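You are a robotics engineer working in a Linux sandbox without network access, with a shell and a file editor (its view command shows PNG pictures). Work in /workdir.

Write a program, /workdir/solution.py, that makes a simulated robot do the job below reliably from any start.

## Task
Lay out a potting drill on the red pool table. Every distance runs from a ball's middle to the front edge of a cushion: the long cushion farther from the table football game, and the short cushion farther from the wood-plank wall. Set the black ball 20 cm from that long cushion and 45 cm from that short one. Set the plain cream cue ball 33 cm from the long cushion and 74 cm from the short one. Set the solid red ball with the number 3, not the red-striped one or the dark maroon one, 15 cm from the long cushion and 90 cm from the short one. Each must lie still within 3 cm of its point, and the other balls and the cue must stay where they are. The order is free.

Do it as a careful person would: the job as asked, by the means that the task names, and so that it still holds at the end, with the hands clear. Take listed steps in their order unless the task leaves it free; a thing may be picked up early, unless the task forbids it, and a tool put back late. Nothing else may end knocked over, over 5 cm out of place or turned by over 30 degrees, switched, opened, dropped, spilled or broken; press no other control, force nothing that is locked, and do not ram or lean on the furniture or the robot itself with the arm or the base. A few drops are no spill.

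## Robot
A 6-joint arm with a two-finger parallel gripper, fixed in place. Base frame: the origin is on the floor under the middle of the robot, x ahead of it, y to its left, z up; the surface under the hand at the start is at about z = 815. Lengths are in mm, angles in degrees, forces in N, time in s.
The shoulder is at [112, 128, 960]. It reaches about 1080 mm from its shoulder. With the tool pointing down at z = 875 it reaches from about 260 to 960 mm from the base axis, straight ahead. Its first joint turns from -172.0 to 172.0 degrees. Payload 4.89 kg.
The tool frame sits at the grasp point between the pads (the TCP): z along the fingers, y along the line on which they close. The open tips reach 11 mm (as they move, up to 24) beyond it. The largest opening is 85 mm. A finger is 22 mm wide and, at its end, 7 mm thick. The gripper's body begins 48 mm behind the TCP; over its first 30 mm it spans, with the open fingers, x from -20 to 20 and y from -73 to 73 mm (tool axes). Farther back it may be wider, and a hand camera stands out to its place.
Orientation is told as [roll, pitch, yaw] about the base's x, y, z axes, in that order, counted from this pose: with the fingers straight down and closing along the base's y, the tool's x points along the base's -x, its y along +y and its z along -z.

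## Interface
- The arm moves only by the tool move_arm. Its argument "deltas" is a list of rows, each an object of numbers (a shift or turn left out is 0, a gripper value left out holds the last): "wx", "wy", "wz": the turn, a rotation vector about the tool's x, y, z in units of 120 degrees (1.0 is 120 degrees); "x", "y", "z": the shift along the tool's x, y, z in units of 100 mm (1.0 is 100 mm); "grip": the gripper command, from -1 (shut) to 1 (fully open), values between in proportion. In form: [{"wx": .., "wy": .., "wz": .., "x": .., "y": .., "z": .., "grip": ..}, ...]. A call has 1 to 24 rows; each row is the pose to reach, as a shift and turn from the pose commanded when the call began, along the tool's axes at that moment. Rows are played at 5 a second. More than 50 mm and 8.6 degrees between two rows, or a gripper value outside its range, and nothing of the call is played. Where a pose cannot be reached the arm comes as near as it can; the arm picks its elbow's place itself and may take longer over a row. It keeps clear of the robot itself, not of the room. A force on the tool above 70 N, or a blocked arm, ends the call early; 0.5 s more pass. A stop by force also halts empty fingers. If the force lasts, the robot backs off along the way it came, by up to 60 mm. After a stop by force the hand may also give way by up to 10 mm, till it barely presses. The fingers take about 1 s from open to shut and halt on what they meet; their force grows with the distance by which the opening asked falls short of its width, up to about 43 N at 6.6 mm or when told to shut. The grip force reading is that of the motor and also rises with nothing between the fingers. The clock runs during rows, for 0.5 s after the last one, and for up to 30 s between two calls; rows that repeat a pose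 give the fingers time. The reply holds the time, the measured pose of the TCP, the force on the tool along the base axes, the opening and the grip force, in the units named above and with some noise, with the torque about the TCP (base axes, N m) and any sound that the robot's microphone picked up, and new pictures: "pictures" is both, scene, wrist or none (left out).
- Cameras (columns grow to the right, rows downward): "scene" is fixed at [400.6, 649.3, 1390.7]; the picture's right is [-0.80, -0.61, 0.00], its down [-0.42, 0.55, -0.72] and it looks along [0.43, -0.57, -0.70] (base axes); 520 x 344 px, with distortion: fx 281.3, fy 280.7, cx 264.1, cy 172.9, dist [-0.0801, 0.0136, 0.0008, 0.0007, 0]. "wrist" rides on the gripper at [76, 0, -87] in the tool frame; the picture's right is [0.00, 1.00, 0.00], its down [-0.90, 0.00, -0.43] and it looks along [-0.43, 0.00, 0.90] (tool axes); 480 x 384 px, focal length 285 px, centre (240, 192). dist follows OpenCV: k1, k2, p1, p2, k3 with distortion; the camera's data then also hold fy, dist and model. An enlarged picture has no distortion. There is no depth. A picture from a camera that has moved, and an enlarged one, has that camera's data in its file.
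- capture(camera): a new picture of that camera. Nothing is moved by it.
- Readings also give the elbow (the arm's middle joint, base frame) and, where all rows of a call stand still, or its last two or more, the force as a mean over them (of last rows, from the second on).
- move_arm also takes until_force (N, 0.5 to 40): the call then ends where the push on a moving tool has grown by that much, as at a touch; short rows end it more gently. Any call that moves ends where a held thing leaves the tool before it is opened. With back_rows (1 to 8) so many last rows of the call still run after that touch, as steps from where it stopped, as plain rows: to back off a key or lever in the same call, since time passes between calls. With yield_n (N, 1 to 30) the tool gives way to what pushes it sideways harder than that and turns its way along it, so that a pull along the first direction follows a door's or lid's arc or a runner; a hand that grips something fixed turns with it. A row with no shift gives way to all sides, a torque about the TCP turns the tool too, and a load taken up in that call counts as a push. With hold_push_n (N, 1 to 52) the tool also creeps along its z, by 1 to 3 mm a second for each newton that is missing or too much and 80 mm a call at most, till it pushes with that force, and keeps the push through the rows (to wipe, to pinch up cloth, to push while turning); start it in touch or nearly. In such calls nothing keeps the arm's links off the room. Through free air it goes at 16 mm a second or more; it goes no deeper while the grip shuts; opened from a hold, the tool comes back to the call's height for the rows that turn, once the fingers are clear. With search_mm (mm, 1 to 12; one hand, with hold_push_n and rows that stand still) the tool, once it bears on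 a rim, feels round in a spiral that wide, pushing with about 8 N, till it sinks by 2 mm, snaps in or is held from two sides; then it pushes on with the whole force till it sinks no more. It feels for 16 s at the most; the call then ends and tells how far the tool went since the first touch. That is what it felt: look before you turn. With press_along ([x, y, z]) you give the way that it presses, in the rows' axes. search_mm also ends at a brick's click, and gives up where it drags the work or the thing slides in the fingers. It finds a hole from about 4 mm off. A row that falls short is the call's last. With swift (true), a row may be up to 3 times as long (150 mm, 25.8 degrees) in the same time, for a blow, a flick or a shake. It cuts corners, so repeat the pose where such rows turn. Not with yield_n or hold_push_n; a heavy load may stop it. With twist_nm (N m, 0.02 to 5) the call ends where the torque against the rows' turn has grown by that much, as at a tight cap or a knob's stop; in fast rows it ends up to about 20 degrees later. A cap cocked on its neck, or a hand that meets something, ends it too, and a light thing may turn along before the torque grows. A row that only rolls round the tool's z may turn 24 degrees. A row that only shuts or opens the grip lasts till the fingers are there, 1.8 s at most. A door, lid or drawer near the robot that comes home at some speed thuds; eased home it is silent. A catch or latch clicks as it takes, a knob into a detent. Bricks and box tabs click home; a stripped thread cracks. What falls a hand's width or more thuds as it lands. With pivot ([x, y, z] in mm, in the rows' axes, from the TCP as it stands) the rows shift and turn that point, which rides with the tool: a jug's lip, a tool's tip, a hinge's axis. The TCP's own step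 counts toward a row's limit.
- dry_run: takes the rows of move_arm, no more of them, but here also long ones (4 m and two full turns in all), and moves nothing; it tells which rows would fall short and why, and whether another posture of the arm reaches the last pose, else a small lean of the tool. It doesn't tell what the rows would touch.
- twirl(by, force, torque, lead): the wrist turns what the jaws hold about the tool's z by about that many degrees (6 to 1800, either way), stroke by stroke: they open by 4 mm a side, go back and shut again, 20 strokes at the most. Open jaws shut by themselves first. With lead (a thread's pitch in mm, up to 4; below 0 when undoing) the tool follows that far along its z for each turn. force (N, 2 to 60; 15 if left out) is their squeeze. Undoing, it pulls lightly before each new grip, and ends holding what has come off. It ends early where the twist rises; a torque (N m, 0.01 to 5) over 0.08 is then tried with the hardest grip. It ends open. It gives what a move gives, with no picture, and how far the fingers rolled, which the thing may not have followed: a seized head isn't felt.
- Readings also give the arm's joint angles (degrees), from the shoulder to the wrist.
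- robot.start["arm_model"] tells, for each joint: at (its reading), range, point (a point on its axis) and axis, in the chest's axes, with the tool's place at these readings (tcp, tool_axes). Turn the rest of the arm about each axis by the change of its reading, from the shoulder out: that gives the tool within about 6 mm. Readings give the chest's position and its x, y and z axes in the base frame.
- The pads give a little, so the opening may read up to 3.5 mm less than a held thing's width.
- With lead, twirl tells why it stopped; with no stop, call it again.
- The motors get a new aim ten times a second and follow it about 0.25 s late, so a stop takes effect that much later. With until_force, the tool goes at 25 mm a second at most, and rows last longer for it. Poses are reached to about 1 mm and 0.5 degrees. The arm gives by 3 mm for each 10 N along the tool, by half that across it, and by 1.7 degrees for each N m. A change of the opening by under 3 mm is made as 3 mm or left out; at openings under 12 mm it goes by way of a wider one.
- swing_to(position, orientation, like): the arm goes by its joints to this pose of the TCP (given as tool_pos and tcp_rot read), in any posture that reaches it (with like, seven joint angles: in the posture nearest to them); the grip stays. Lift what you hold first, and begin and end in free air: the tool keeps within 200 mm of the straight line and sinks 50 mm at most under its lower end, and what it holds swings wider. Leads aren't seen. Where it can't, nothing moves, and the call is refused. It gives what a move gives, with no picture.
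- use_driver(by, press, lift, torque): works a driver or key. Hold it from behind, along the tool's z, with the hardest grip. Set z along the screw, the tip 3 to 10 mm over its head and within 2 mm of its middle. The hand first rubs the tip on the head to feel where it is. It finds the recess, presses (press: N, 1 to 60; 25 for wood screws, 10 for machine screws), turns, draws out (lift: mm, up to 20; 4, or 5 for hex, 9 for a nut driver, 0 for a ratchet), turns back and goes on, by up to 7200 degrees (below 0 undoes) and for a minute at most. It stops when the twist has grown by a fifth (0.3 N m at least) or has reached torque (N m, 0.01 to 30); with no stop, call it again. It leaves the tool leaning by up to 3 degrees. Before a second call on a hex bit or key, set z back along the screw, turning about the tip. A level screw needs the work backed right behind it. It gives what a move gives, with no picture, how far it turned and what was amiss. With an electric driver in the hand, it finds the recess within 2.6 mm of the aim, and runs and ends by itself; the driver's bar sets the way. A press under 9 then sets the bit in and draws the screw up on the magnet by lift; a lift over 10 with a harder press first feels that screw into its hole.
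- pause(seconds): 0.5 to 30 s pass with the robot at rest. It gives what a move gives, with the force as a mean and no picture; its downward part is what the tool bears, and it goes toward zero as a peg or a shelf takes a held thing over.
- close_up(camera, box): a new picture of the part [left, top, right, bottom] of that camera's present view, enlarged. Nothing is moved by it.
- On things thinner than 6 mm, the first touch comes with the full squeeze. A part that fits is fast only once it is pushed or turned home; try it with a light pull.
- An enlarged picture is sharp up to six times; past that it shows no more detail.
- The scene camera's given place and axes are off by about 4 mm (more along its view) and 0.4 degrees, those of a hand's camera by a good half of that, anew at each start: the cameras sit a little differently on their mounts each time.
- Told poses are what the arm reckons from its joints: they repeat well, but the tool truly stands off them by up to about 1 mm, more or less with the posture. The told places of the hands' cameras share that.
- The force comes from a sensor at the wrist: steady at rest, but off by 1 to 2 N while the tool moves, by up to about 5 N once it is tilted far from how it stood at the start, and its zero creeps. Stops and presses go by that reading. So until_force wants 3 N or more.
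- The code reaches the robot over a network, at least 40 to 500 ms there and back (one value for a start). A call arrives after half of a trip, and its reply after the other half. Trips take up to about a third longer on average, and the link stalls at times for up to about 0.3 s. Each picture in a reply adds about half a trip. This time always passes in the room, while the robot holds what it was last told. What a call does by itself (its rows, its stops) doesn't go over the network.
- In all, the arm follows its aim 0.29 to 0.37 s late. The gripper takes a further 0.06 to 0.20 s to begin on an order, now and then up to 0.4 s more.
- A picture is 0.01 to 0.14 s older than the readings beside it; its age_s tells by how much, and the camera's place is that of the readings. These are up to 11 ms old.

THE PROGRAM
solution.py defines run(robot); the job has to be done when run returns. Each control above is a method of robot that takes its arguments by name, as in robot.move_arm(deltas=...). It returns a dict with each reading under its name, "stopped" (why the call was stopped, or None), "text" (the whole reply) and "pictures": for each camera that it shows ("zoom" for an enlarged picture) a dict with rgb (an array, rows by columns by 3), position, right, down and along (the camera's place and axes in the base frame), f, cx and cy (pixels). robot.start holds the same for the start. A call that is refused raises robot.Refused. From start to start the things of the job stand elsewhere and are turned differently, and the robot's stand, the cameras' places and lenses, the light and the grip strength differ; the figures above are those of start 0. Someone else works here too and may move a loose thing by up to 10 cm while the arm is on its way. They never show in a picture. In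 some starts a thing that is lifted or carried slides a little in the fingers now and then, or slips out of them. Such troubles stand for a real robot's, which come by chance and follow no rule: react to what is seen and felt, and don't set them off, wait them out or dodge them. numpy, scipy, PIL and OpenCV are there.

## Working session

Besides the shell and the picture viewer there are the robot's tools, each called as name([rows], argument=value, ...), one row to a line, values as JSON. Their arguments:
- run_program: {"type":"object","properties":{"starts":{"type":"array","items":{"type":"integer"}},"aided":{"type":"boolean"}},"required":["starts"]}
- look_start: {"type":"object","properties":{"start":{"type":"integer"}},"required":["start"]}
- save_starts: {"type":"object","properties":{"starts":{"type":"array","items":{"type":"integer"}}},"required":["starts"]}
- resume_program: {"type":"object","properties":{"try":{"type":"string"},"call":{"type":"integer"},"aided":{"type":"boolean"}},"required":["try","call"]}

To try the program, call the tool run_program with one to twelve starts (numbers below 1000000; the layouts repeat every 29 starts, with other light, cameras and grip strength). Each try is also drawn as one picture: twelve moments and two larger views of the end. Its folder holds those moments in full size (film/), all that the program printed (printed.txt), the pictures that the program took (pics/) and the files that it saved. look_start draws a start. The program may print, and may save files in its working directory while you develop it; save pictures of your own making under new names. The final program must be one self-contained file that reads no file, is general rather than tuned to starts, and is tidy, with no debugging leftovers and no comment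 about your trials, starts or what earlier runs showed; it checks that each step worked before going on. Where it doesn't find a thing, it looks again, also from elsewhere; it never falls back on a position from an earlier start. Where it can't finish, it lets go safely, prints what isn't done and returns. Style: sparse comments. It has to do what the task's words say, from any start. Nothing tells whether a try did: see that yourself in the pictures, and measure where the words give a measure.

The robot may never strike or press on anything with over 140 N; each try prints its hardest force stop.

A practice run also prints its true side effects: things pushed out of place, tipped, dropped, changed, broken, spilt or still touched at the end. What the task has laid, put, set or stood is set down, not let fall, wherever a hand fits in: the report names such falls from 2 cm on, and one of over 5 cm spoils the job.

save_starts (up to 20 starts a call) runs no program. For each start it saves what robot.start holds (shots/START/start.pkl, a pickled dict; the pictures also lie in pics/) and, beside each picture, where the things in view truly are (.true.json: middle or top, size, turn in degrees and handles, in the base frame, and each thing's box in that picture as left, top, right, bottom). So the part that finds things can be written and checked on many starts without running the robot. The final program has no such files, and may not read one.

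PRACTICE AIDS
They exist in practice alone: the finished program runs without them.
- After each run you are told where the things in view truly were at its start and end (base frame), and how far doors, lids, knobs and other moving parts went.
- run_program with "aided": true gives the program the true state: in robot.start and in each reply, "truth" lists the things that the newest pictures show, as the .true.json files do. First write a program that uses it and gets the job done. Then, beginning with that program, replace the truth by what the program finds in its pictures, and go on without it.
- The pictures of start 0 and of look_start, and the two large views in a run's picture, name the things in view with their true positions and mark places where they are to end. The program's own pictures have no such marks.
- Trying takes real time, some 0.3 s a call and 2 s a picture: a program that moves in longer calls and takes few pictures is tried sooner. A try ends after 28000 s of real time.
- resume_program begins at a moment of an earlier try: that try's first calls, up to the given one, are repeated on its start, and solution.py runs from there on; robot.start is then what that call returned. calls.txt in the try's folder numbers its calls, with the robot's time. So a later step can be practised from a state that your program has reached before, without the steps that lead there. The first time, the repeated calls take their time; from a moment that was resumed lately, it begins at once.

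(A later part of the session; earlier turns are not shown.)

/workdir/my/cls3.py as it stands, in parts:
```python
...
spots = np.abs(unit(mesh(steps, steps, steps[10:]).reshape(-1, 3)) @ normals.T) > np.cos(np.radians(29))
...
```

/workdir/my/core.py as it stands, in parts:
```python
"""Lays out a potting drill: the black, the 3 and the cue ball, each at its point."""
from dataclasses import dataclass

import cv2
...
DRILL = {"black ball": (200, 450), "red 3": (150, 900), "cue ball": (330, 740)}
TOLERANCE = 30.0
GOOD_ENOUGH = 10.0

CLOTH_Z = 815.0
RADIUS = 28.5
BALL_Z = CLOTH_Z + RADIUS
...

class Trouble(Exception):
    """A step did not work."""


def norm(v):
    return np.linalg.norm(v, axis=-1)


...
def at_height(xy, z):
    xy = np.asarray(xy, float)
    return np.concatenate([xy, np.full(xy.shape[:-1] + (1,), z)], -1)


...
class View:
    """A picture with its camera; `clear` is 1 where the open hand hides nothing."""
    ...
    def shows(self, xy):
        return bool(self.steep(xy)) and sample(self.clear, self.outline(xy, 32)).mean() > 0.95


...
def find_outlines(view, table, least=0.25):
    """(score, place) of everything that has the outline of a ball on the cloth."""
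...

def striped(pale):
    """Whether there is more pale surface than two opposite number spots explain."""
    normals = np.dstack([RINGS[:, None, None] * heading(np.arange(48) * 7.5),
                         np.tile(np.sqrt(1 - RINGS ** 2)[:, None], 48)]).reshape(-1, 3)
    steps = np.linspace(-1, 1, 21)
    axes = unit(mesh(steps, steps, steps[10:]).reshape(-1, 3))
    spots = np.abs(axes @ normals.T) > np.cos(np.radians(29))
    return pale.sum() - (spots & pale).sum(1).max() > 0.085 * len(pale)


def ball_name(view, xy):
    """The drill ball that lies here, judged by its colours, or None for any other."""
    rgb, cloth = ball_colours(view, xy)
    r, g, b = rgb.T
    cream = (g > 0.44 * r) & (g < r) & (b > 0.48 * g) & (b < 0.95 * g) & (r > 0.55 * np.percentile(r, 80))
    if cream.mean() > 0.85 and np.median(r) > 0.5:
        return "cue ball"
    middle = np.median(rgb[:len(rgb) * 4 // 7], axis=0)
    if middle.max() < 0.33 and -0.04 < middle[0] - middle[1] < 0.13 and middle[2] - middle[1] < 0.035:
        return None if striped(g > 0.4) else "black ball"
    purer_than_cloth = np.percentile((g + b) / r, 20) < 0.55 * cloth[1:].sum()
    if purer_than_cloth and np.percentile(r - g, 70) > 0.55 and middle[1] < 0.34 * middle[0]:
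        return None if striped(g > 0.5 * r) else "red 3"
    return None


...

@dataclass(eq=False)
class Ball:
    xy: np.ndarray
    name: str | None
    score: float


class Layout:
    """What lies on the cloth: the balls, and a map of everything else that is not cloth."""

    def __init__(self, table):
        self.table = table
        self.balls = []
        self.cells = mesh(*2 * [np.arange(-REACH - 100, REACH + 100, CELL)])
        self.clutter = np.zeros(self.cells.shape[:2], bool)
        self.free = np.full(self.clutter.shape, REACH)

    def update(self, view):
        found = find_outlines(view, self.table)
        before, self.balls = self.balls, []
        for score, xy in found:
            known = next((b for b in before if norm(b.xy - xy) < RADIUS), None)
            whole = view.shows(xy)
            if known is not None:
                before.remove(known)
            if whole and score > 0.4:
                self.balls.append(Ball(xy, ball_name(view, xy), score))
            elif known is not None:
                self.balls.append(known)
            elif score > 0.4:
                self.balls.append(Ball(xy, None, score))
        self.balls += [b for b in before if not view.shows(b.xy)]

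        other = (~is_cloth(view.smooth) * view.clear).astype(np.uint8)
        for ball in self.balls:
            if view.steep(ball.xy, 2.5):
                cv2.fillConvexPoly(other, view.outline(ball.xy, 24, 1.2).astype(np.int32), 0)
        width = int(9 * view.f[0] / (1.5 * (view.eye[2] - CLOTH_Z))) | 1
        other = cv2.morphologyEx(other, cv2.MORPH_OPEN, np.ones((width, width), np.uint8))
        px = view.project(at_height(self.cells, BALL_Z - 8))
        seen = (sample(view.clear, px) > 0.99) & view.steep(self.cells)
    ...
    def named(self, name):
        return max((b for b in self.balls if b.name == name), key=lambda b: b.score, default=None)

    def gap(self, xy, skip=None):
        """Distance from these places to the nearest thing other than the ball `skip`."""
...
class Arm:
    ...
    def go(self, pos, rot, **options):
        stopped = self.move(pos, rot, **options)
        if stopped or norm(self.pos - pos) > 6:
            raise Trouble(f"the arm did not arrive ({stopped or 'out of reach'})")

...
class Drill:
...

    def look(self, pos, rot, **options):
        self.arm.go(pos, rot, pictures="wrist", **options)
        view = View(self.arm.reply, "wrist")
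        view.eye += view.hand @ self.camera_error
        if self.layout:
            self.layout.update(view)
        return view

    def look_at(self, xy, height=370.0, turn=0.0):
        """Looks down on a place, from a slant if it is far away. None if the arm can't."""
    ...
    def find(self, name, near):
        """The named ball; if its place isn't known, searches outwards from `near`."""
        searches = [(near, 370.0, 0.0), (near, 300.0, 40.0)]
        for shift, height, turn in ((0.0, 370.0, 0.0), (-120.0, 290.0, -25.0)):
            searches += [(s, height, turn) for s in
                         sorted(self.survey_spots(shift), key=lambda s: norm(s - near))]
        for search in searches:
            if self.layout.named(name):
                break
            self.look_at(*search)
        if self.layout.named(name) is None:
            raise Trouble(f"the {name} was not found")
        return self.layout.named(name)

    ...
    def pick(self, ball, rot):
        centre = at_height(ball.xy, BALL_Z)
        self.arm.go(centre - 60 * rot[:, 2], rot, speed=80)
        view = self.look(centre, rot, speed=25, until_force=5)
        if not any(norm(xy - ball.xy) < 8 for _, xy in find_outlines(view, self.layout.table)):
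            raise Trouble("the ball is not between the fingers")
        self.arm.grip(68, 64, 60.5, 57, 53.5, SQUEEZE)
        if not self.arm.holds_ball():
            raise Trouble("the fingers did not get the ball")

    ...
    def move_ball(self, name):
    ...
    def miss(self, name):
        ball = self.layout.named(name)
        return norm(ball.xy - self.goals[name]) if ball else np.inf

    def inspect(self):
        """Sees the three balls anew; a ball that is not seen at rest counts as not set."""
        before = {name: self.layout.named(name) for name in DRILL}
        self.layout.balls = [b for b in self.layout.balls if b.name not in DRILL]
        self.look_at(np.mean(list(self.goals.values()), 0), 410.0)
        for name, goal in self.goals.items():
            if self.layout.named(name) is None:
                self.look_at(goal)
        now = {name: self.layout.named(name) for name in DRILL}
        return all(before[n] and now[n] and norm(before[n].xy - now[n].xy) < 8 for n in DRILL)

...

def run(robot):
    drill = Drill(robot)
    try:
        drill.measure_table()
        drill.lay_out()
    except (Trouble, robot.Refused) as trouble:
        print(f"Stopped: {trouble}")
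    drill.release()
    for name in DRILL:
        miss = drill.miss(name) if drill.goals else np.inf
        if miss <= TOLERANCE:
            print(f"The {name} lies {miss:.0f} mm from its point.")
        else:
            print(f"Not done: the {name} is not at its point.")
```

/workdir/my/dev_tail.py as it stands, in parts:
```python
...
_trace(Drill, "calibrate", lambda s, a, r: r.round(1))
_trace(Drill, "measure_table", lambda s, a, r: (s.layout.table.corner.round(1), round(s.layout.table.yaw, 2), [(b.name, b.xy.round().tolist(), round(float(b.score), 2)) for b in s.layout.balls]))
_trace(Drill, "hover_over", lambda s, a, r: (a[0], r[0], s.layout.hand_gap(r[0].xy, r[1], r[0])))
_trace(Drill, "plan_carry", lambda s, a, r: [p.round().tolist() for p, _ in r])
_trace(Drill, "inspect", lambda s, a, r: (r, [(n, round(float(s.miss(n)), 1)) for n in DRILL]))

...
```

```bash
cd /workdir && python - <<'EOF'
s=open('my/core.py').read()
def rep(a,b,n=1):
    global s
    assert s.count(a)==n,(a,s.count(a))
    s=s.replace(a,b)
rep('''def striped(pale):
    """Whether there is more pale surface than two opposite number spots explain."""''','''def stripe_share(pale):
    """The share of a ball that is pale outside of two opposite number spots."""''')
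rep("return pale.sum() - (spots & pale).sum(1).max() > 0.085 * len(pale)","return (pale & ~spots).mean(1).min()")
rep('return None if striped(g > 0.4) else "black ball"','return "black ball" if stripe_share(g > 0.4) < 0.1 else None')
rep('return None if striped(g > 0.5 * r) else "red 3"','return "red 3" if stripe_share(g > 0.5 * r) < 0.085 else None')
rep('''from dataclasses import dataclass
''','''from collections import Counter
''')
rep('''@dataclass(eq=False)
class Ball:
    xy: np.ndarray
    name: str | None
    score: float
''','''class Ball:
    """Every full view of a ball votes on its name, a near view with more weight."""

    def __init__(self, xy):
        self.xy = xy
        self.votes = Counter({None: 0.0})

    @property
    def name(self):
        return self.votes.most_common(1)[0][0]

    def see(self, view, xy):
        self.xy = xy
        self.votes[ball_name(view, xy)] += norm(at_height(xy, BALL_Z) - view.eye) ** -2
''')
rep('''        found = find_outlines(view, self.table)
        before, self.balls = self.balls, []
        for score, xy in found:
            known = next((b for b in before if norm(b.xy - xy) < RADIUS), None)
            whole = view.shows(xy)
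            if known is not None:
                before.remove(known)
            if whole and score > 0.4:
                self.balls.append(Ball(xy, ball_name(view, xy), score))
            elif known is not None:
                self.balls.append(known)
            elif score > 0.4:
                self.balls.append(Ball(xy, None, score))
        self.balls += [b for b in before if not view.shows(b.xy)]
''','''        before, self.balls = self.balls, []
        for score, xy in find_outlines(view, self.table):
            ball = next((b for b in before if norm(b.xy - xy) < RADIUS), None)
            if ball:
                before.remove(ball)
            elif score > 0.37:
                ball = Ball(xy)
            else:
                continue
            if view.shows(xy):
                ball.see(view, xy)
            self.balls.append(ball)
        self.balls += [b for b in before if not view.shows(b.xy)]
''')
rep('''        return max((b for b in self.balls if b.name == name), key=lambda b: b.score, default=None)
''','''        return max((b for b in self.balls if b.name == name), key=lambda b: b.votes[name], default=None)
''')
open('my/core.py','w').write(s)
EOF
python my/cls3.py | head -6; sed -n 1,60p runs/006_start8/trace.txt | cut -c1-200; cat runs/006_start8/printed.txt
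```

```text
whole high
[(('cue', 'cue ball'), 59), (('eight', 'black ball'), 48), (('eleven', None), 74), (('fifteen', None), 74), (('five', None), 63), (('four', None), 48), (('fourteen', None), 57), (('nine', None), 49), (('one', None), 72), (('seven', None), 78), (('six', None), 92), (('ten', None), 38), (('thirteen', None), 45), (('three', 'red 3'), 99), (('twelve', None), 91), (('two', None), 27)]
whole low
[(('cue', 'cue ball'), 2), (('three', 'red 3'), 2)]
partial
[(('?', None), 7), (('cue', 'cue ball'), 4), (('cue', None), 2), (('eight', 'black ball'), 11), (('eleven', None), 4), (('fifteen', None), 14), (('five', None), 11), (('four', None), 9), (('fourteen', None), 10), (('nine', None), 10), (('one', None), 16), (('seven', 'black ball'), 1), (('seven', None), 21), (('six', None), 31), (('ten', None), 12), (('thirteen', None), 13), (('three', 'red 3'), 33), (('three', None), 4), (('twelve', None), 9), (('two', None), 6)]
2 4.0 [527.8, 291.0, 1126.7] [0.1, 0.0, 28.6] w 85.2 0.0 F [-0.7, 0.0, 0.3] 15 PIC 
4 7.2 [526.8, -47.5, 1127.1] [0.0, -0.2, -4.9] w 85.2 0.1 F [0.0, 0.8, -0.3] 10 PIC 
6 10.4 [529.8, -384.5, 1126.6] [-0.2, 0.2, -35.9] w 85.2 0.0 F [-0.1, 1.0, 0.1] 10 PIC 
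9 13.8 [506.9, -692.3, 1137.8] [0.2, -8.0, -54.0] w 85.2 0.0 F [0.1, 0.4, -0.2] 10 PIC 
14 16.8 [647.0, -614.0, 1165.6] [0.0, -24.0, -43.5] w 85.2 0.0 F [0.9, 0.1, -0.1] 6 PIC 
17 19.8 [726.5, -366.7, 1136.7] [-0.2, -7.9, -26.7] w 85.2 0.0 F [0.3, 0.2, -0.8] 8 PIC 
19 23.1 [765.3, -47.1, 1126.6] [-0.2, -0.1, -3.5] w 85.2 0.0 F [-0.9, -0.1, -0.8] 10 PIC 
21 26.6 [765.8, 293.6, 1127.7] [0.1, -0.2, 21.2] w 85.2 0.0 F [0.4, -0.3, -0.2] 10 PIC 
26 29.5 [841.3, 245.7, 1165.6] [0.1, -24.1, 16.2] w 85.2 0.1 F [0.4, -0.1, 0.6] 6 PIC 
30 32.9 [902.3, -43.1, 1150.4] [0.0, -15.8, -2.9] w 85.2 0.0 F [0.3, 0.7, 0.1] 9 PIC 
35 36.7 [848.0, -328.0, 1165.4] [-0.2, -24.0, -20.9] w 85.2 0.1 F [1.1, 0.5, 0.5] 9 PIC 
37 39.9 [741.4, -115.6, 943.3] [0.0, 0.2, -64.4] w 85.2 0.1 F [-0.4, -0.1, -0.7] 10 PIC 
38 44.5 [740.0, -116.1, 943.6] [0.0, -0.3, 46.3] w 85.2 0.0 F [-0.8, 0.2, -0.6] 16 PIC 
## calibrate [-2.   0.7  0. ]
## measure_table (array([508. , 456.7]), np.float64(-0.07), [('black ball', [744.0, -116.0], 0.85), ('cue ball', [864.0, -490.0], 0.97), (None, [1025.0, 36.0], 0.7), (None, [967.0, 135.0], 0.68), (None, [997.0, 86.0], 0.57), ('red 3', [938.0, 185.0], 0.56), (None, [1059.0, -14.0], 0.54), (None, [1114.0, 85.0], 0.53), (None, [1173.0, 182.0], 0.45), (None, [995.0, 182.0], 0.46)])
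40 47.7 [683.7, 6.9, 1125.3] [-0.1, 0.1, 0.6] w 85.2 0.0 F [-0.2, 0.6, -0.5] 8 PIC 
42 50.0 [722.0, -113.0, 1127.1] [-0.2, -0.3, -8.9] w 85.2 0.0 F [0.2, 0.4, 0.5] 5 PIC 
44 53.0 [740.3, -118.3, 1056.8] [0.2, 0.1, 31.1] w 85.2 0.1 F [-1.2, 0.2, 0.5] 8 PIC 
46 55.7 [764.6, -42.2, 1126.4] [-0.3, 0.0, -3.0] w 85.2 0.1 F [-0.2, 0.7, -0.2] 7 PIC 
48 58.6 [524.2, -41.0, 1126.1] [0.4, -0.1, -4.5] w 85.2 0.1 F [1.1, 0.3, 0.2] 8 PIC 
51 62.3 [723.4, -363.2, 1138.2] [-0.2, -8.0, -26.5] w 85.2 0.0 F [0.7, 0.6, 0.3] 11 PIC 
55 66.3 [903.6, -38.7, 1151.7] [0.1, -16.0, -2.7] w 85.2 0.1 F [1.7, -0.6, 0.1] 11 PIC 
57 70.5 [528.3, -380.8, 1126.9] [-0.1, -0.2, -35.6] w 85.2 0.0 F [-0.5, 0.5, -0.4] 14 PIC 
62 74.4 [845.7, -324.6, 1164.3] [0.0, -23.9, -20.9] w 85.2 0.1 F [0.7, 0.1, 0.5] 10 PIC 
64 79.0 [767.8, 298.5, 1127.9] [0.2, -0.2, 20.9] w 85.2 0.1 F [0.8, 0.7, -0.4] 17 PIC 
66 81.9 [527.8, 294.6, 1126.7] [-0.2, 0.2, 29.4] w 85.2 0.1 F [0.1, 0.8, 0.4] 8 PIC 
71 85.7 [841.4, 250.1, 1164.6] [0.2, -23.9, 16.3] w 85.2 0.0 F [0.6, -0.7, 0.3] 10 PIC 
76 92.0 [647.4, -610.8, 1164.7] [0.0, -24.1, -43.2] w 85.2 0.0 F [1.4, 0.1, 0.2] 23 PIC 
79 94.6 [505.1, -686.6, 1138.5] [0.1, -8.0, -53.6] w 85.2 0.0 F [0.6, 0.7, 0.4] 6 PIC 
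81 98.4 [727.2, -273.1, 1045.8] [-0.3, 0.0, -45.6] w 85.2 0.0 F [-0.6, -0.3, 0.7] 13 PIC 
83 101.8 [726.3, 77.7, 1047.9] [0.1, -0.2, -19.1] w 85.2 0.0 F [0.6, 0.3, -0.7] 10 PIC 
87 105.8 [908.3, -224.5, 1069.4] [-0.1, -15.7, -40.6] w 85.2 0.1 F [0.2, 0.5, -0.3] 11 PIC 
91 109.4 [897.2, 103.7, 1071.2] [0.2, -16.4, -20.7] w 85.2 0.1 F [0.8, -0.9, -0.8] 10 PIC 
93 113.8 [485.1, -271.5, 1048.0] [-0.1, 0.2, -54.3] w 85.2 0.1 F [-0.5, 0.2, 0.1] 15 PIC 
95 117.0 [486.1, 77.1, 1045.9] [0.1, -0.1, -16.2] w 85.2 0.0 F [0.1, 0.6, -0.4] 10 PIC 
99 122.2 [696.3, -552.7, 1071.8] [-0.3, -16.0, -65.4] w 85.2 0.1 F [0.1, 1.4, 0.4] 18 PIC 
101 128.3 [725.5, 383.7, 1047.7] [-0.5, -0.9, 2.0] w 85.2 0.1 F [-0.4, -0.1, 0.1] 24  
102 129.5 [726.8, 426.3, 1045.9] [0.1, 0.3, 5.7] w 85.2 0.0 F [0.3, -0.1, -0.2] 2 PIC 
104 135.5 [513.3, -495.8, 1046.4] [0.1, -0.1, -67.1] w 85.2 0.0 F [-0.2, 0.6, -0.2] 24  
105 137.3 [485.7, -621.6, 1046.0] [0.1, 0.2, -77.1] w 85.2 0.0 F [0.0, 1.5, 0.4] 5 PIC 
110 143.7 [784.9, 267.9, 1076.6] [1.9, -20.6, -13.7] w 85.2 0.0 F [0.7, -0.2, 0.2] 24  
111 145.7 [837.2, 428.8, 1084.9] [0.0, -23.9, -1.2] w 85.2 0.1 F [0.2, -0.9, -0.4] 6 PIC 
113 149.0 [485.7, 425.0, 1046.8] [0.3, -0.3, 16.3] w 85.2 0.1 F [0.3, 0.6, -0.5] 11 PIC 
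black ball: the black ball was not found
115 152.8 [685.4, 6.5, 1126.6] [0.0, 0.2, 0.5] w 85.2 0.1 F [0.2, 1.1, -0.3] 13 PIC 
117 155.8 [704.2, 3.3, 1057.3] [0.0, 0.3, 40.5] w 85.2 0.0 F [0.2, -0.2, 0.8] 8 PIC 
119 158.7 [763.6, -42.1, 1126.4] [-0.1, -0.1, -3.0] w 85.2 0.0 F [-0.4, 0.7, -0.7] 8 PIC 
121 161.8 [524.3, -40.8, 1125.2] [0.2, -0.3, -4.5] w 85.2 0.0 F [-0.4, 0.8, 0.0] 8 PIC 
123 165.5 [766.8, 297.1, 1126.0] [-0.4, 0.2, 21.3] w 85.2 0.0 F [-0.5, 0.0, -0.3] 12 PIC 
127 169.4 [902.4, -39.3, 1149.2] [0.5, -16.1, -2.5] w 85.2 0.0 F [0.6, 0.6, 0.4] 11 PIC 
129 173.5 [527.9, 297.1, 1126.4] [0.0, 0.2, 29.0] w 85.2 0.0 F [-0.1, 0.2, -0.8] 14 PIC 
132 178.4 [725.1, -362.3, 1138.1] [-0.2, -8.0, -26.7] w 85.2 0.1 F [-0.2, 0.7, 0.5] 18 PIC 
134 181.1 [528.0, -380.3, 1126.5] [0.3, -0.1, -35.7] w 85.2 0.0 F [0.5, -0.1, 0.1] 7 PIC 
139 186.6 [840.2, 250.8, 1163.5] [0.1, -23.8, 16.7] w 85.2 0.0 F [0.1, -0.7, -0.4] 19 PIC 
144 191.7 [844.6, -324.4, 1165.5] [0.3, -24.0, -21.1] w 85.2 0.1 F [0.8, 1.2, 0.1] 16 PIC 
149 195.3 [644.6, -610.0, 1166.9] [-0.2, -24.2, -43.4] w 85.2 0.0 F [0.9, 0.5, 0.9] 10 PIC 
152 197.9 [505.3, -687.3, 1138.0] [0.0, -8.2, -53.5] w 85.2 0.0 F [0.6, 1.0, 0.0] 6 PIC 
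154 203.3 [727.5, 77.3, 1047.4] [-0.1, 0.3, -19.3] w 85.2 0.1 F [-0.1, 0.3, 0.0] 21 PIC 
156 206.2 [486.5, 76.5, 1045.4] [0.1, -0.2, -16.0] w 85.2 0.0 F [0.9, 0.9, -0.9] 8 PIC 
160 210.2 [894.6, 103.8, 1070.5] [-0.1, -15.8, -20.5] w 85.2 0.0 F [0.4, 0.3, -0.3] 12 PIC 
162 213.9 [726.8, -273.1, 1045.5] [0.3, -0.2, -45.4] w 85.2 0.0 F [0.3, 0.3, -0.1] 12 PIC 
164 216.8 [486.2, -271.0, 1047.8] [-0.2, 0.2, -54.2] w 85.2 0.0 F [0.6, 0.6, -1.1] 8 PIC 
168 220.9 [908.9, -224.7, 1070.6] [-0.2, -16.1, -40.9] w 85.2 0.0 F [0.6, -0.2, -0.5] 12 PIC 
170 226.0 [726.8, 426.6, 1049.0] [0.1, -0.2, 5.2] w 85.2 0.2 F [0.3, 0.1, 0.0] 18 PIC 
172 228.8 [486.9, 425.6, 1046.9] [0.1, -0.2, 16.0] w 85.2 0.1 F [0.3, 0.0, -0.1] 8 PIC 
177 232.7 [838.2, 430.2, 1082.5] [-0.1, -23.7, -1.0] w 85.2 0.0 F [0.9, -0.3, -0.6] 11 PIC 
181 239.1 [701.8, -510.8, 1071.1] [0.5, -16.3, -62.8] w 85.2 0.1 F [1.1, 0.6, 0.0] 24  
182 240.4 [694.4, -553.0, 1071.4] [-0.3, -16.1, -65.8] w 85.2 0.0 F [0.7, 1.3, 0.9] 2 PIC 
184 243.2 [486.7, -622.0, 1046.6] [0.1, 0.2, -76.9] w 85.2 0.1 F [-0.6, 0.6, -0.5] 8 PIC 
black ball: the black ball was not found
186 248.0 [684.4, 6.8, 1124.7] [-0.2, 0.2, 0.6] w 85.2 0.1 F [-0.5, 0.7, -0.4] 18 PIC 
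188 250.8 [704.0, 3.1, 1057.0] [-0.2, -0.2, 40.5] w 85.2 0.0 F [0.1, 0.7, 0.3] 7 PIC 
190 253.6 [764.3, -42.2, 1125.6] [0.3, 0.2, -3.0] w 85.2 0.0 F [-0.5, 0.7, -0.7] 8 PIC 
192 256.7 [524.5, -40.6, 1126.5] [-0.2, -0.1, -4.7] w 85.2 0.0 F [0.1, 0.0, -0.4] 8 PIC 
194 260.2 [766.5, 298.3, 1125.9] [0.0, -0.1, 21.1] w 85.2 0.1 F [-0.5, -0.1, -0.5] 12 PIC 
198 264.1 [902.7, -39.2, 1150.9] [0.0, -15.9, -2.1] w 85.2 0.1 F [0.7, -0.3, -0.9] 11 PIC 
200 268.2 [529.2, 296.7, 1126.6] [-0.1, 0.1, 29.0] w 85.2 0.1 F [0.3, -0.8, -0.8] 14 PIC 
203 273.3 [724.8, -362.1, 1137.1] [0.2, -8.0, -26.7] w 85.2 0.1 F [0.3, 0.6, 0.1] 18 PIC 
205 276.0 [528.1, -380.2, 1126.5] [0.1, -0.1, -35.4] w 85.2 0.0 F [1.1, -0.6, -0.5] 7 PIC 
210 281.5 [843.5, 249.5, 1162.6] [-0.2, -23.5, 16.3] w 85.2 0.1 F [1.5, -0.5, 0.4] 19 PIC 
215 286.6 [847.1, -324.6, 1163.0] [0.2, -23.9, -20.7] w 85.2 0.0 F [0.7, 0.5, -0.2] 16 PIC 
220 290.4 [643.5, -609.0, 1164.0] [-0.1, -23.9, -43.5] w 85.2 0.0 F [1.0, 0.5, -0.1] 10 PIC 
223 293.0 [505.1, -687.0, 1137.4] [0.4, -8.3, -53.8] w 85.2 0.0 F [0.5, 1.3, 0.0] 6 PIC 
225 298.4 [725.9, 77.3, 1045.9] [-0.4, 0.1, -19.1] w 85.2 0.0 F [0.0, -0.3, 0.1] 21 PIC 
227 301.4 [486.5, 76.7, 1045.5] [0.5, 0.1, -16.1] w 85.2 0.1 F [0.6, 0.2, 0.1] 8 PIC 
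231 305.4 [894.8, 104.5, 1071.8] [0.0, -16.0, -20.5] w 85.2 0.0 F [1.1, 0.0, 0.7] 12 PIC 
233 309.4 [726.7, -273.3, 1047.6] [-0.1, 0.0, -45.7] w 85.2 0.0 F [0.0, 0.1, 0.0] 12 PIC 
235 312.4 [486.4, -273.0, 1045.6] [0.1, -0.1, -54.1] w 85.2 0.0 F [0.3, 0.5, -0.4] 8 PIC 
239 316.5 [908.3, -223.2, 1070.9] [-0.2, -16.0, -40.7] w 85.2 0.2 F [0.3, 0.8, 0.2] 12 PIC 
241 321.4 [727.4, 426.8, 1046.3] [0.0, -0.1, 5.3] w 85.2 0.0 F [0.0, 0.4, 0.5] 18 PIC 
243 324.3 [486.0, 425.5, 1046.9] [0.0, -0.3, 15.9] w 85.2 0.1 F [0.6, 1.3, 0.3] 8 PIC 
248 328.1 [838.2, 430.9, 1083.1] [-0.3, -23.8, -1.0] w 85.2 0.1 F [0.4, 0.3, -0.6] 11 PIC 
252 334.6 [703.8, -510.8, 1067.6] [0.2, -16.0, -62.6] w 85.2 0.0 F [1.9, 0.8, -0.8] 24  
253 335.7 [694.0, -552.9, 1070.6] [0.3, -16.0, -65.8] w 85.2 0.2 F [1.0, 0.8, -0.3] 2 PIC 
255 338.6 [486.9, -621.7, 1047.9] [-0.2, -0.1, -77.2] w 85.2 0.0 F [0.7, 0.3, -0.3] 8 PIC 
black ball: the black ball was not found
257 343.4 [682.4, 7.1, 1126.4] [0.2, 0.1, 0.6] w 85.2 0.1 F [0.4, 0.0, 0.0] 18 PIC 
259 346.2 [704.5, 2.8, 1056.5] [-0.4, 0.2, 40.5] w 85.2 0.0 F [-0.4, 0.6, 0.9] 7 PIC 
261 349.1 [765.0, -42.7, 1125.2] [0.0, 0.1, -3.0] w 85.2 0.1 F [0.4, 1.2, -0.5] 8 PIC 
263 352.2 [524.1, -40.4, 1126.8] [0.3, 0.1, -4.6] w 85.2 0.0 F [0.6, 0.6, 0.0] 8 PIC 
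265 355.8 [766.3, 297.6, 1126.7] [-0.1, 0.2, 21.3] w 85.2 0.1 F [0.2, 0.3, -0.6] 12 PIC 
269 359.6 [902.0, -38.8, 1150.6] [0.2, -16.1, -2.5] w 85.2 0.0 F [0.6, 0.3, 0.4] 11 PIC 
271 363.7 [527.9, 295.9, 1124.9] [-0.2, -0.1, 29.1] w 85.2 0.2 F [0.8, -0.1, -0.1] 14 PIC 
274 368.7 [725.1, -362.4, 1138.3] [0.0, -8.0, -26.5] w 85.2 0.0 F [1.3, 0.8, 1.4] 18 PIC 
276 371.4 [528.4, -379.4, 1125.9] [0.2, 0.0, -35.6] w 85.2 0.3 F [-0.2, 0.5, -0.3] 7 PIC 
281 377.1 [842.5, 249.8, 1162.6] [-0.3, -23.7, 16.6] w 85.2 0.1 F [0.7, -0.9, 0.5] 19 PIC 
286 382.3 [845.0, -325.3, 1163.5] [0.2, -24.1, -20.9] w 85.2 0.1 F [1.6, 0.2, 0.7] 16 PIC 
291 386.1 [643.4, -608.7, 1164.5] [0.1, -24.0, -43.5] w 85.2 0.0 F [1.9, 0.3, 0.5] 10 PIC 
294 388.6 [504.9, -686.8, 1138.8] [-0.1, -7.9, -53.7] w 85.2 0.0 F [1.6, 0.9, 0.1] 6 PIC 
296 394.0 [727.7, 76.8, 1045.7] [-0.1, -0.3, -19.0] w 85.2 0.1 F [0.8, -0.8, 0.2] 21 PIC 
298 397.0 [486.4, 77.6, 1047.1] [0.1, 0.2, -16.0] w 85.2 0.1 F [0.8, 0.2, -0.1] 8 PIC 
302 400.9 [895.3, 101.5, 1070.7] [0.0, -15.7, -20.9] w 85.2 0.0 F [1.1, 0.7, 0.0] 12 PIC 
304 404.7 [727.1, -272.9, 1046.5] [0.1, -0.4, -45.6] w 85.2 0.0 F [0.7, 0.7, 0.8] 12 PIC 
306 407.8 [486.2, -273.0, 1047.3] [-0.3, 0.2, -53.9] w 85.2 0.1 F [0.1, 0.3, -0.1] 8 PIC 
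310 411.8 [908.9, -224.3, 1071.9] [0.2, -16.0, -41.2] w 85.2 0.0 F [0.8, 0.8, 0.6] 12 PIC 
312 416.8 [724.0, 425.3, 1046.7] [0.0, -0.3, 5.4] w 85.2 0.0 F [0.3, 0.4, 0.3] 18 PIC 
314 419.6 [487.1, 425.4, 1046.9] [0.0, 0.2, 16.0] w 85.2 0.0 F [0.8, 0.9, -0.5] 8 PIC 
319 423.5 [837.7, 430.8, 1085.3] [-0.1, -23.9, -0.7] w 85.2 0.0 F [0.9, -0.5, 1.1] 11 PIC 
323 429.9 [697.5, -509.9, 1069.4] [0.3, -16.3, -63.0] w 85.2 0.2 F [1.3, 1.4, 1.3] 24  
324 431.1 [694.2, -553.1, 1070.8] [0.1, -15.8, -65.8] w 85.2 0.2 F [1.8, 0.0, 1.1] 2 PIC 
326 434.0 [486.6, -621.3, 1046.9] [-0.1, -0.4, -76.9] w 85.2 0.1 F [0.9, 0.6, 0.7] 8 PIC 
black ball: the black ball was not found
328 438.9 [685.8, 6.0, 1128.6] [0.1, 0.3, 0.4] w 85.2 0.0 F [-0.4, 1.0, 0.4] 18 PIC 
330 441.9 [704.8, 3.3, 1056.8] [-0.3, -0.1, 40.4] w 85.2 0.0 F [0.6, 0.8, 0.0] 8 PIC 
332 444.9 [764.3, -43.4, 1126.0] [0.3, 0.1, -3.1] w 85.2 0.1 F [0.2, 0.9, 0.0] 8 PIC 
334 448.0 [524.0, -41.8, 1126.0] [-0.1, 0.1, -4.5] w 85.2 0.2 F [0.0, -0.2, 0.3] 8 PIC 
336 451.7 [766.3, 298.9, 1127.7] [-0.1, -0.4, 21.0] w 85.2 0.0 F [-0.1, 0.2, 0.1] 12 PIC 
340 455.5 [904.3, -38.6, 1150.6] [0.0, -15.5, -2.2] w 85.2 0.1 F [0.6, 0.9, 0.4] 11 PIC 
342 459.8 [527.1, 295.9, 1124.5] [-0.2, -0.1, 29.4] w 85.2 0.1 F [-0.1, -0.2, 1.0] 14 PIC 
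344 465.0 [764.7, -385.0, 1125.1] [0.3, 0.0, -26.8] w 85.2 0.1 F [-0.1, 0.8, -0.3] 19 PIC 
346 468.0 [528.5, -379.3, 1126.9] [-0.2, -0.1, -35.6] w 85.2 0.1 F [0.4, 0.0, 0.1] 8 PIC 
351 473.6 [841.2, 250.4, 1165.4] [0.4, -23.8, 16.3] w 85.2 0.0 F [0.8, -0.4, 0.5] 19 PIC 
356 478.7 [845.7, -325.2, 1167.8] [0.0, -24.5, -20.6] w 85.2 0.0 F [1.7, 0.6, 0.7] 16 PIC 
361 482.5 [644.0, -608.4, 1165.5] [-0.2, -23.9, -43.6] w 85.2 0.0 F [1.4, 0.5, 0.5] 10 PIC 
364 485.4 [505.6, -687.1, 1137.6] [-0.1, -8.0, -53.7] w 85.2 0.0 F [0.5, 0.5, 0.0] 6 PIC 
366 490.8 [725.1, 77.6, 1047.9] [0.1, -0.3, -19.2] w 85.2 0.0 F [0.0, 0.0, 0.3] 21 PIC 
368 493.8 [486.6, 75.6, 1047.7] [0.1, 0.4, -16.1] w 85.2 0.0 F [-0.1, 0.5, 0.9] 8 PIC 
372 497.8 [894.7, 105.3, 1071.6] [0.0, -16.2, -20.3] w 85.2 0.1 F [1.3, 0.1, 0.9] 12 PIC 
374 501.6 [726.1, -272.9, 1047.5] [0.0, -0.1, -45.5] w 85.2 0.0 F [0.3, 1.0, -0.6] 12 PIC 
376 504.6 [486.2, -271.5, 1046.3] [0.0, 0.1, -54.2] w 85.2 0.1 F [0.4, 0.6, 0.3] 8 PIC 
380 508.5 [908.5, -223.6, 1071.0] [-0.3, -15.8, -40.8] w 85.2 0.0 F [0.8, 0.0, 0.4] 12 PIC 
382 513.6 [727.9, 426.5, 1046.2] [0.0, -0.3, 5.3] w 85.2 0.1 F [0.7, 0.3, 0.4] 18 PIC 
384 516.4 [486.4, 425.6, 1046.0] [0.1, 0.1, 16.3] w 85.2 0.1 F [0.1, 0.5, -0.1] 8 PIC 
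389 520.3 [837.8, 427.7, 1085.2] [0.1, -23.9, -1.4] w 85.2 0.1 F [1.5, -0.1, 0.5] 11 PIC 
393 526.6 [700.3, -510.6, 1074.0] [0.5, -16.4, -63.0] w 85.2 0.0 F [1.1, 0.9, 0.1] 24  
394 527.8 [694.8, -553.0, 1071.1] [-0.2, -16.2, -65.5] w 85.2 0.1 F [0.9, 0.4, 0.2] 2 PIC 
396 530.7 [486.8, -621.0, 1046.3] [0.3, 0.0, -77.0] w 85.2 0.1 F [0.4, 0.7, 0.0] 8 PIC 
black ball: the black ball was not found
398 535.6 [685.5, 5.8, 1125.0] [0.1, 0.4, 0.2] w 85.2 0.1 F [0.3, -0.4, -0.5] 18 PIC 
400 538.6 [704.5, 3.4, 1057.2] [-0.2, -0.1, 40.8] w 85.2 0.1 F [-0.1, -0.3, 1.0] 8 PIC 
402 541.6 [764.6, -42.3, 1126.1] [0.0, 0.2, -3.3] w 85.2 0.0 F [-0.5, 0.9, -0.1] 8 PIC 
404 544.6 [523.5, -41.4, 1125.6] [0.0, -0.2, -4.4] w 85.2 0.0 F [0.6, 1.2, -0.4] 8 PIC 
406 548.3 [766.5, 297.5, 1126.2] [0.0, 0.0, 21.0] w 85.2 0.0 F [-0.2, -0.6, 0.1] 12 PIC 
410 552.1 [904.1, -38.9, 1151.3] [0.0, -15.7, -2.3] w 85.2 0.1 F [0.7, 0.8, 1.1] 11 PIC 
412 556.3 [527.5, 295.9, 1124.0] [0.0, -0.3, 29.2] w 85.2 0.0 F [0.2, 0.1, 0.1] 14 PIC 
415 561.3 [725.1, -362.9, 1140.5] [-0.1, -8.0, -26.7] w 85.2 0.0 F [0.6, 0.0, 0.1] 18 PIC 
417 563.9 [528.3, -380.0, 1126.5] [0.2, -0.1, -35.6] w 85.2 0.0 F [-0.3, 1.1, 0.0] 7 PIC 
422 569.4 [840.5, 251.3, 1161.5] [0.0, -23.5, 16.5] w 85.2 0.0 F [0.7, -1.0, 0.8] 19 PIC 
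427 574.4 [847.0, -324.5, 1165.6] [-0.1, -24.1, -20.9] w 85.2 0.1 F [0.6, 0.8, 0.3] 16 PIC 
432 578.1 [645.4, -610.4, 1163.7] [0.3, -24.1, -43.2] w 85.2 0.0 F [1.8, 0.6, 0.6] 10 PIC 
435 580.7 [505.2, -687.0, 1139.0] [-0.2, -8.0, -53.9] w 85.2 0.1 F [0.6, 0.3, 0.6] 6 PIC 
437 586.1 [725.6, 78.1, 1046.9] [0.2, -0.1, -19.0] w 85.2 0.1 F [-0.3, -0.3, -0.4] 21 PIC 
439 589.2 [485.6, 76.1, 1046.4] [-0.1, -0.1, -16.1] w 85.2 0.0 F [-0.5, 0.1, -0.1] 8 PIC 
443 593.1 [895.4, 104.5, 1070.3] [0.0, -15.9, -20.3] w 85.2 0.0 F [0.3, 0.0, 0.7] 12 PIC 
445 597.1 [725.3, -272.6, 1046.5] [-0.1, 0.0, -45.6] w 85.2 0.0 F [0.0, 0.4, 0.1] 12 PIC 
447 600.1 [485.8, -270.8, 1046.3] [0.2, -0.1, -54.3] w 85.2 0.0 F [0.7, -0.7, 1.0] 8 PIC 
451 604.0 [908.9, -224.0, 1069.4] [-0.2, -15.9, -40.9] w 85.2 0.2 F [0.4, 0.5, 0.2] 12 PIC 
453 609.0 [726.1, 425.9, 1048.2] [0.0, -0.3, 5.3] w 85.2 0.0 F [0.2, -0.1, -0.1] 18 PIC 
455 611.8 [486.4, 425.9, 1047.0] [0.2, 0.3, 16.3] w 85.2 0.1 F [0.7, 0.7, -0.1] 8 PIC 
460 615.7 [837.7, 428.2, 1085.4] [-0.1, -24.0, -1.2] w 85.2 0.0 F [0.1, 0.6, 0.2] 11 PIC 
464 622.2 [700.5, -510.8, 1070.8] [0.4, -16.1, -62.8] w 85.2 0.0 F [0.5, 0.6, -0.1] 24  
465 623.5 [695.2, -552.9, 1070.6] [-0.1, -16.2, -65.9] w 85.2 0.0 F [0.3, 1.1, -0.4] 2 PIC 
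467 626.4 [486.1, -621.7, 1047.0] [0.0, 0.0, -77.1] w 85.2 0.0 F [-0.3, 0.8, -0.1] 8 PIC 
black ball: the black ball was not found
469 631.2 [682.3, 6.8, 1126.3] [0.2, 0.0, 0.8] w 85.2 0.1 F [-0.3, 0.0, -0.5] 18 PIC 
471 634.0 [703.7, 2.9, 1056.6] [0.0, 0.0, 40.3] w 85.2 0.0 F [0.0, 0.3, 1.1] 7 PIC 
473 636.9 [765.1, -41.8, 1126.3] [-0.2, 0.1, -3.0] w 85.2 0.0 F [-0.6, 0.8, 0.0] 8 PIC 
475 640.0 [523.6, -40.9, 1125.5] [-0.2, -0.2, -4.5] w 85.2 0.1 F [0.1, 0.2, -0.1] 8 PIC 
477 643.7 [766.5, 297.4, 1128.2] [0.0, 0.1, 20.8] w 85.2 0.1 F [0.3, 0.4, 0.2] 12 PIC 
481 647.5 [905.3, -38.2, 1149.3] [0.2, -15.9, -1.9] w 85.2 0.0 F [-0.1, -0.1, 0.0] 11 PIC 
483 651.6 [528.0, 296.9, 1125.5] [0.0, -0.3, 28.9] w 85.2 0.1 F [0.2, -0.1, 0.2] 14 PIC 
486 656.6 [726.3, -362.8, 1138.6] [-0.1, -7.9, -26.5] w 85.2 0.0 F [0.0, 0.8, 0.2] 18 PIC 
488 659.4 [528.3, -379.3, 1126.7] [0.0, -0.1, -35.6] w 85.2 0.2 F [0.6, -0.2, 0.3] 7 PIC 
493 665.0 [842.0, 250.5, 1164.3] [0.1, -23.7, 16.5] w 85.2 0.1 F [0.8, -0.2, 0.4] 19 PIC 
498 670.0 [844.8, -325.0, 1165.9] [0.1, -24.2, -21.0] w 85.2 0.1 F [0.9, 0.5, 0.3] 16 PIC 
503 673.8 [644.8, -609.0, 1164.8] [-0.2, -24.2, -43.2] w 85.2 0.0 F [1.2, 1.3, 0.5] 10 PIC 
506 676.4 [505.0, -686.4, 1137.3] [0.3, -7.8, -53.8] w 85.2 0.1 F [0.0, -0.3, -0.1] 6 PIC 
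508 681.7 [727.1, 76.5, 1044.7] [-0.1, -0.2, -19.1] w 85.2 0.0 F [-0.5, 0.0, 0.1] 21 PIC 
510 684.6 [485.9, 77.0, 1047.4] [0.2, 0.1, -16.0] w 85.2 0.0 F [-0.3, 1.0, -0.7] 8 PIC 
514 688.6 [895.9, 102.6, 1069.4] [-0.2, -15.6, -20.6] w 85.2 0.1 F [-0.2, -0.3, 0.1] 12 PIC 
516 692.5 [725.9, -273.1, 1046.7] [0.3, -0.2, -45.5] w 85.2 0.1 F [0.2, 0.8, 0.5] 12 PIC 
518 695.5 [486.0, -271.6, 1047.0] [-0.2, -0.3, -54.5] w 85.2 0.2 F [0.2, -0.1, 0.8] 8 PIC 
522 699.4 [908.9, -221.9, 1069.4] [0.1, -15.8, -40.6] w 85.2 0.1 F [0.6, 0.2, -0.5] 12 PIC 
524 704.4 [727.3, 426.1, 1047.1] [-0.1, -0.1, 5.1] w 85.2 0.1 F [0.6, -0.6, -0.4] 18 PIC 
526 707.3 [486.2, 425.3, 1047.0] [0.0, 0.3, 16.3] w 85.2 0.1 F [0.0, 0.1, 0.9] 8 PIC 
531 711.1 [838.0, 428.9, 1085.5] [0.2, -23.9, -1.2] w 85.2 0.1 F [0.4, 0.5, 0.7] 11 PIC 
535 717.5 [699.6, -510.0, 1071.1] [0.2, -16.4, -62.7] w 85.2 0.0 F [0.2, 1.2, 1.3] 24  
536 719.5 [695.5, -552.5, 1072.0] [0.0, -16.1, -65.9] w 85.2 0.0 F [0.0, 0.6, -0.1] 2 PIC 
538 723.2 [486.2, -622.7, 1045.5] [0.1, 0.2, -77.0] w 85.2 0.0 F [0.1, 0.7, -0.4] 8 PIC 
black ball: the black ball was not found
540 726.0 [636.9, -430.0, 1125.5] [-0.2, -0.3, -34.0] w 85.2 0.2 F [-0.6, -1.0, 0.0] 8 PIC 
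542 728.9 [730.1, -227.9, 1128.1] [0.3, -0.1, -17.4] w 85.2 0.0 F [-0.3, -0.2, 0.4] 8 PIC 
544 731.9 [824.2, -25.9, 1126.7] [0.0, 0.2, -1.7] w 85.2 0.0 F [-0.2, 0.7, -0.2] 8 PIC 
547 735.4 [930.7, 192.1, 942.1] [0.1, -7.9, -31.4] w 85.2 0.1 F [-0.4, -0.3, 0.8] 9 PIC 
## hover_over ('red 3', Ball(xy=array([943.6108077 , 185.25306932]), name='red 3', score=np.float64(0.7766721311276704)), np.float64(11.048005386208906))
## plan_carry [[944.0, 185.0, 862.0], [883.0, 220.0, 862.0], [620.0, -37.0, 862.0], [657.0, -444.0, 862.0], [657.0, -444.0, 862.0]]
550 738.0 [936.5, 189.2, 902.7] [0.0, -7.9, -31.4] w 85.2 0.1 F [0.4, 0.0, 0.0] 5  
551 741.6 [943.9, 185.4, 843.6] [-0.1, -8.3, -31.4] w 85.2 0.1 F [-0.1, 0.8, 0.7] 14 PIC 
552 745.8 [943.9, 185.4, 844.0] [-0.1, -8.3, -31.4] w 56.7 29.3 F [-0.3, 0.7, 0.8] 12  
553 747.2 [944.0, 185.5, 860.7] [0.0, -7.8, -31.4] w 56.7 29.6 F [-0.2, 0.3, -1.3] 3  
554 749.8 [883.0, 219.8, 861.5] [0.0, -7.8, -31.4] w 56.7 29.2 F [0.6, 0.9, -0.6] 9  
555 755.4 [712.7, 54.1, 861.3] [-0.6, -2.8, -13.5] w 56.7 29.3 F [-0.1, 1.0, -1.7] 24  
556 758.9 [620.2, -37.2, 861.5] [0.2, -0.1, -3.2] w 56.7 29.5 F [0.0, 0.5, -1.9] 14  
557 764.5 [641.2, -272.4, 861.9] [-0.2, -0.1, -21.1] w 56.7 28.9 F [-0.5, 1.6, -1.7] 24  
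558 768.9 [656.9, -442.9, 861.0] [0.1, 0.2, -34.1] w 56.7 29.2 F [-0.7, 0.5, -1.5] 18  
559 771.5 [658.1, -443.6, 844.1] [0.1, 0.1, -34.1] w 56.7 29.0 F [-1.3, -0.8, 1.3] 11  stopped in row 10: the force on the tool changed by as much as was asked; the commanded pose now lies on the row's line, as far along as the tool got
560 776.1 [657.2, -442.9, 844.1] [0.1, 0.1, -34.1] w 85.2 0.1 F [-0.4, -0.4, 0.0] 12  
561 778.5 [657.5, -443.0, 923.1] [0.1, 0.1, -34.1] w 85.2 0.0 F [-0.3, 0.8, 0.2] 8  
563 780.4 [655.5, -442.2, 1046.6] [0.1, 0.1, -34.1] w 85.2 0.1 F [-0.2, 0.4, -0.8] 5 PIC 
565 783.4 [813.7, -275.0, 1126.6] [-0.1, 0.0, -18.5] w 85.2 0.1 F [0.7, 0.7, 0.7] 8 PIC 
569 786.9 [849.4, -478.2, 940.0] [0.0, -16.0, -29.1] w 85.2 0.1 F [0.3, 1.1, 0.5] 9 PIC 
## hover_over ('cue ball', Ball(xy=array([ 868.73379487, -490.40631976]), name='cue ball', score=np.float64(0.9700562964307808)), np.float64(170.91617576071008))
## plan_carry [[869.0, -490.0, 862.0], [869.0, -490.0, 862.0], [853.0, -387.0, 862.0], [837.0, -284.0, 862.0], [837.0, -284.0, 862.0]]
573 789.5 [854.6, -481.8, 900.6] [0.0, -16.0, -29.6] w 85.2 0.1 F [1.1, 1.2, 0.7] 5  
574 793.1 [869.1, -490.2, 844.7] [0.0, -16.0, -29.5] w 85.2 0.0 F [0.9, 0.8, 0.9] 14 PIC 
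575 797.4 [868.9, -490.2, 845.0] [0.0, -16.0, -29.1] w 56.7 30.0 F [1.1, 0.2, 3.2] 12  
576 798.7 [868.9, -490.4, 861.2] [0.0, -16.0, -29.6] w 56.7 29.2 F [0.9, 0.7, -1.2] 3  
577 801.9 [852.1, -387.6, 861.2] [0.1, -8.2, -24.2] w 56.7 29.9 F [1.0, -0.1, -1.6] 12  
578 805.1 [837.2, -283.5, 861.3] [0.0, 0.0, -18.9] w 56.7 29.7 F [-0.4, 0.5, -0.9] 12  
579 807.9 [837.5, -283.7, 845.1] [0.0, -0.1, -18.9] w 56.7 29.7 F [0.6, -0.1, 0.3] 12  stopped in row 11: the force on the tool changed by as much as was asked; the commanded pose now lies on the row's line, as far along as the tool got
580 812.3 [837.5, -283.7, 845.0] [0.0, -0.1, -18.9] w 85.2 0.1 F [0.6, 0.0, 0.0] 12  
581 814.7 [837.7, -283.9, 923.2] [0.0, -0.1, -18.9] w 85.2 0.0 F [-0.5, 0.7, -1.0] 8  
583 816.6 [836.7, -282.5, 1047.0] [0.0, -0.1, -18.9] w 85.2 0.0 F [-1.1, 0.3, -0.5] 5 PIC 
585 819.5 [701.4, -230.6, 1166.9] [-0.2, 0.4, -17.9] w 85.2 0.1 F [-0.4, 0.9, 0.7] 7 PIC 
587 822.5 [685.0, 6.3, 1127.0] [-0.1, -0.2, 0.3] w 85.2 0.0 F [-0.7, 0.1, 1.0] 8 PIC 
## inspect (False, [('black ball', inf), ('red 3', 1.7), ('cue ball', 3.4)])
Not done: the black ball is not at its point.
The red 3 lies 2 mm from its point.
The cue ball lies 3 mm from its point.sed: can't read runs/006_start8/trace.txt: No such file or directory
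```

```bash
cd /workdir && python - <<'EOF'
s=open('my/core.py').read()
def rep(a,b,n=1):
    global s
    assert s.count(a)==n,(a,s.count(a))
    s=s.replace(a,b)
rep('''class Trouble(Exception):
    """A step did not work."""
''','''class Trouble(Exception):
    """A step did not work."""


class NotFound(Trouble):
    """A search of the whole reach brought nothing."""
''')
rep('''    def look(self, pos, rot, **options):
        self.arm.go(pos, rot, pictures="wrist", **options)
        view = View(self.arm.reply, "wrist")
        view.eye += view.hand @ self.camera_error
        if self.layout:
''','''    def view_from(self, pos, rot, **options):
        self.arm.go(pos, rot, pictures="wrist", **options)
        view = View(self.arm.reply, "wrist")
        view.eye += view.hand @ self.camera_error
        return view

    def look(self, pos, rot):
        view = self.view_from(pos, rot)
        if self.layout:
''')
rep('view = self.look(centre, rot, speed=25, until_force=5)','view = self.view_from(centre, rot, speed=25, until_force=5)')
rep('raise Trouble(f"the {name} was not found")','raise NotFound(f"the {name} was not found")')
a=s.index('    def inspect(self):'); b=s.index('def run(robot):')
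s=s[:a]+'''    def at_rest(self, names):
        """Sees these balls anew, and tells whether all are still where they were last seen."""
        before = {name: self.layout.named(name) for name in names}
        self.layout.balls = [b for b in self.layout.balls if b not in before.values()]
        self.look_at(np.mean(list(self.goals.values()), 0), 410.0)
        for name in names:
            if self.layout.named(name) is None:
                self.look_at(before[name].xy)
        now = {name: self.layout.named(name) for name in names}
        return all(now[n] and norm(now[n].xy - before[n].xy) < 8 for n in names)

    def lay_out(self):
        tries = dict.fromkeys(DRILL, TRIES)
        for _ in range(4 * TRIES):
            todo = [n for n in DRILL if tries[n] > 0
                    and self.miss(n) > GOOD_ENOUGH * (1 if tries[n] > TRIES / 2 else 2)]
            if not todo:
                if self.at_rest([n for n in DRILL if self.layout.named(n)]):
                    return
                continue
            name = max(todo, key=lambda n: min(
                self.layout.gap(self.goals[n][None], self.layout.named(n))[0], 2.5 * RADIUS))
            tries[name] -= 1
            try:
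                self.move_ball(name)
            except (Trouble, self.robot.Refused) as trouble:
                print(f"{name}: {trouble}")
                if isinstance(trouble, NotFound):
                    tries[name] -= TRIES // 2


'''+s[b:]
rep('GOOD_ENOUGH = 10.0\n','GOOD_ENOUGH = 10.0\nTRIES = 8\n')
open('my/core.py','w').write(s)
t=open('my/dev_tail.py').read()
t=t.replace('round(float(b.score), 2)','').replace('"inspect"','"at_rest"').replace('(a[0], r[0], s.layout','(a[0], r[0].xy.round(1), dict(r[0].votes), s.layout')
open('my/dev_tail.py','w').write(t)
EOF
cat my/core.py my/dev_tail.py > solution.py; python -c "import ast;ast.parse(open('solution.py').read())"; ls runs/006_start8 runs/007_start10
```

```text
runs/006_start8:
calls.txt
feat.pkl
film
film.png
log.pkl
pics
printed.txt
solution.py

runs/007_start10:
calls.txt
feat.pkl
film
film.png
log.pkl
pics
printed.txt
solution.py
```

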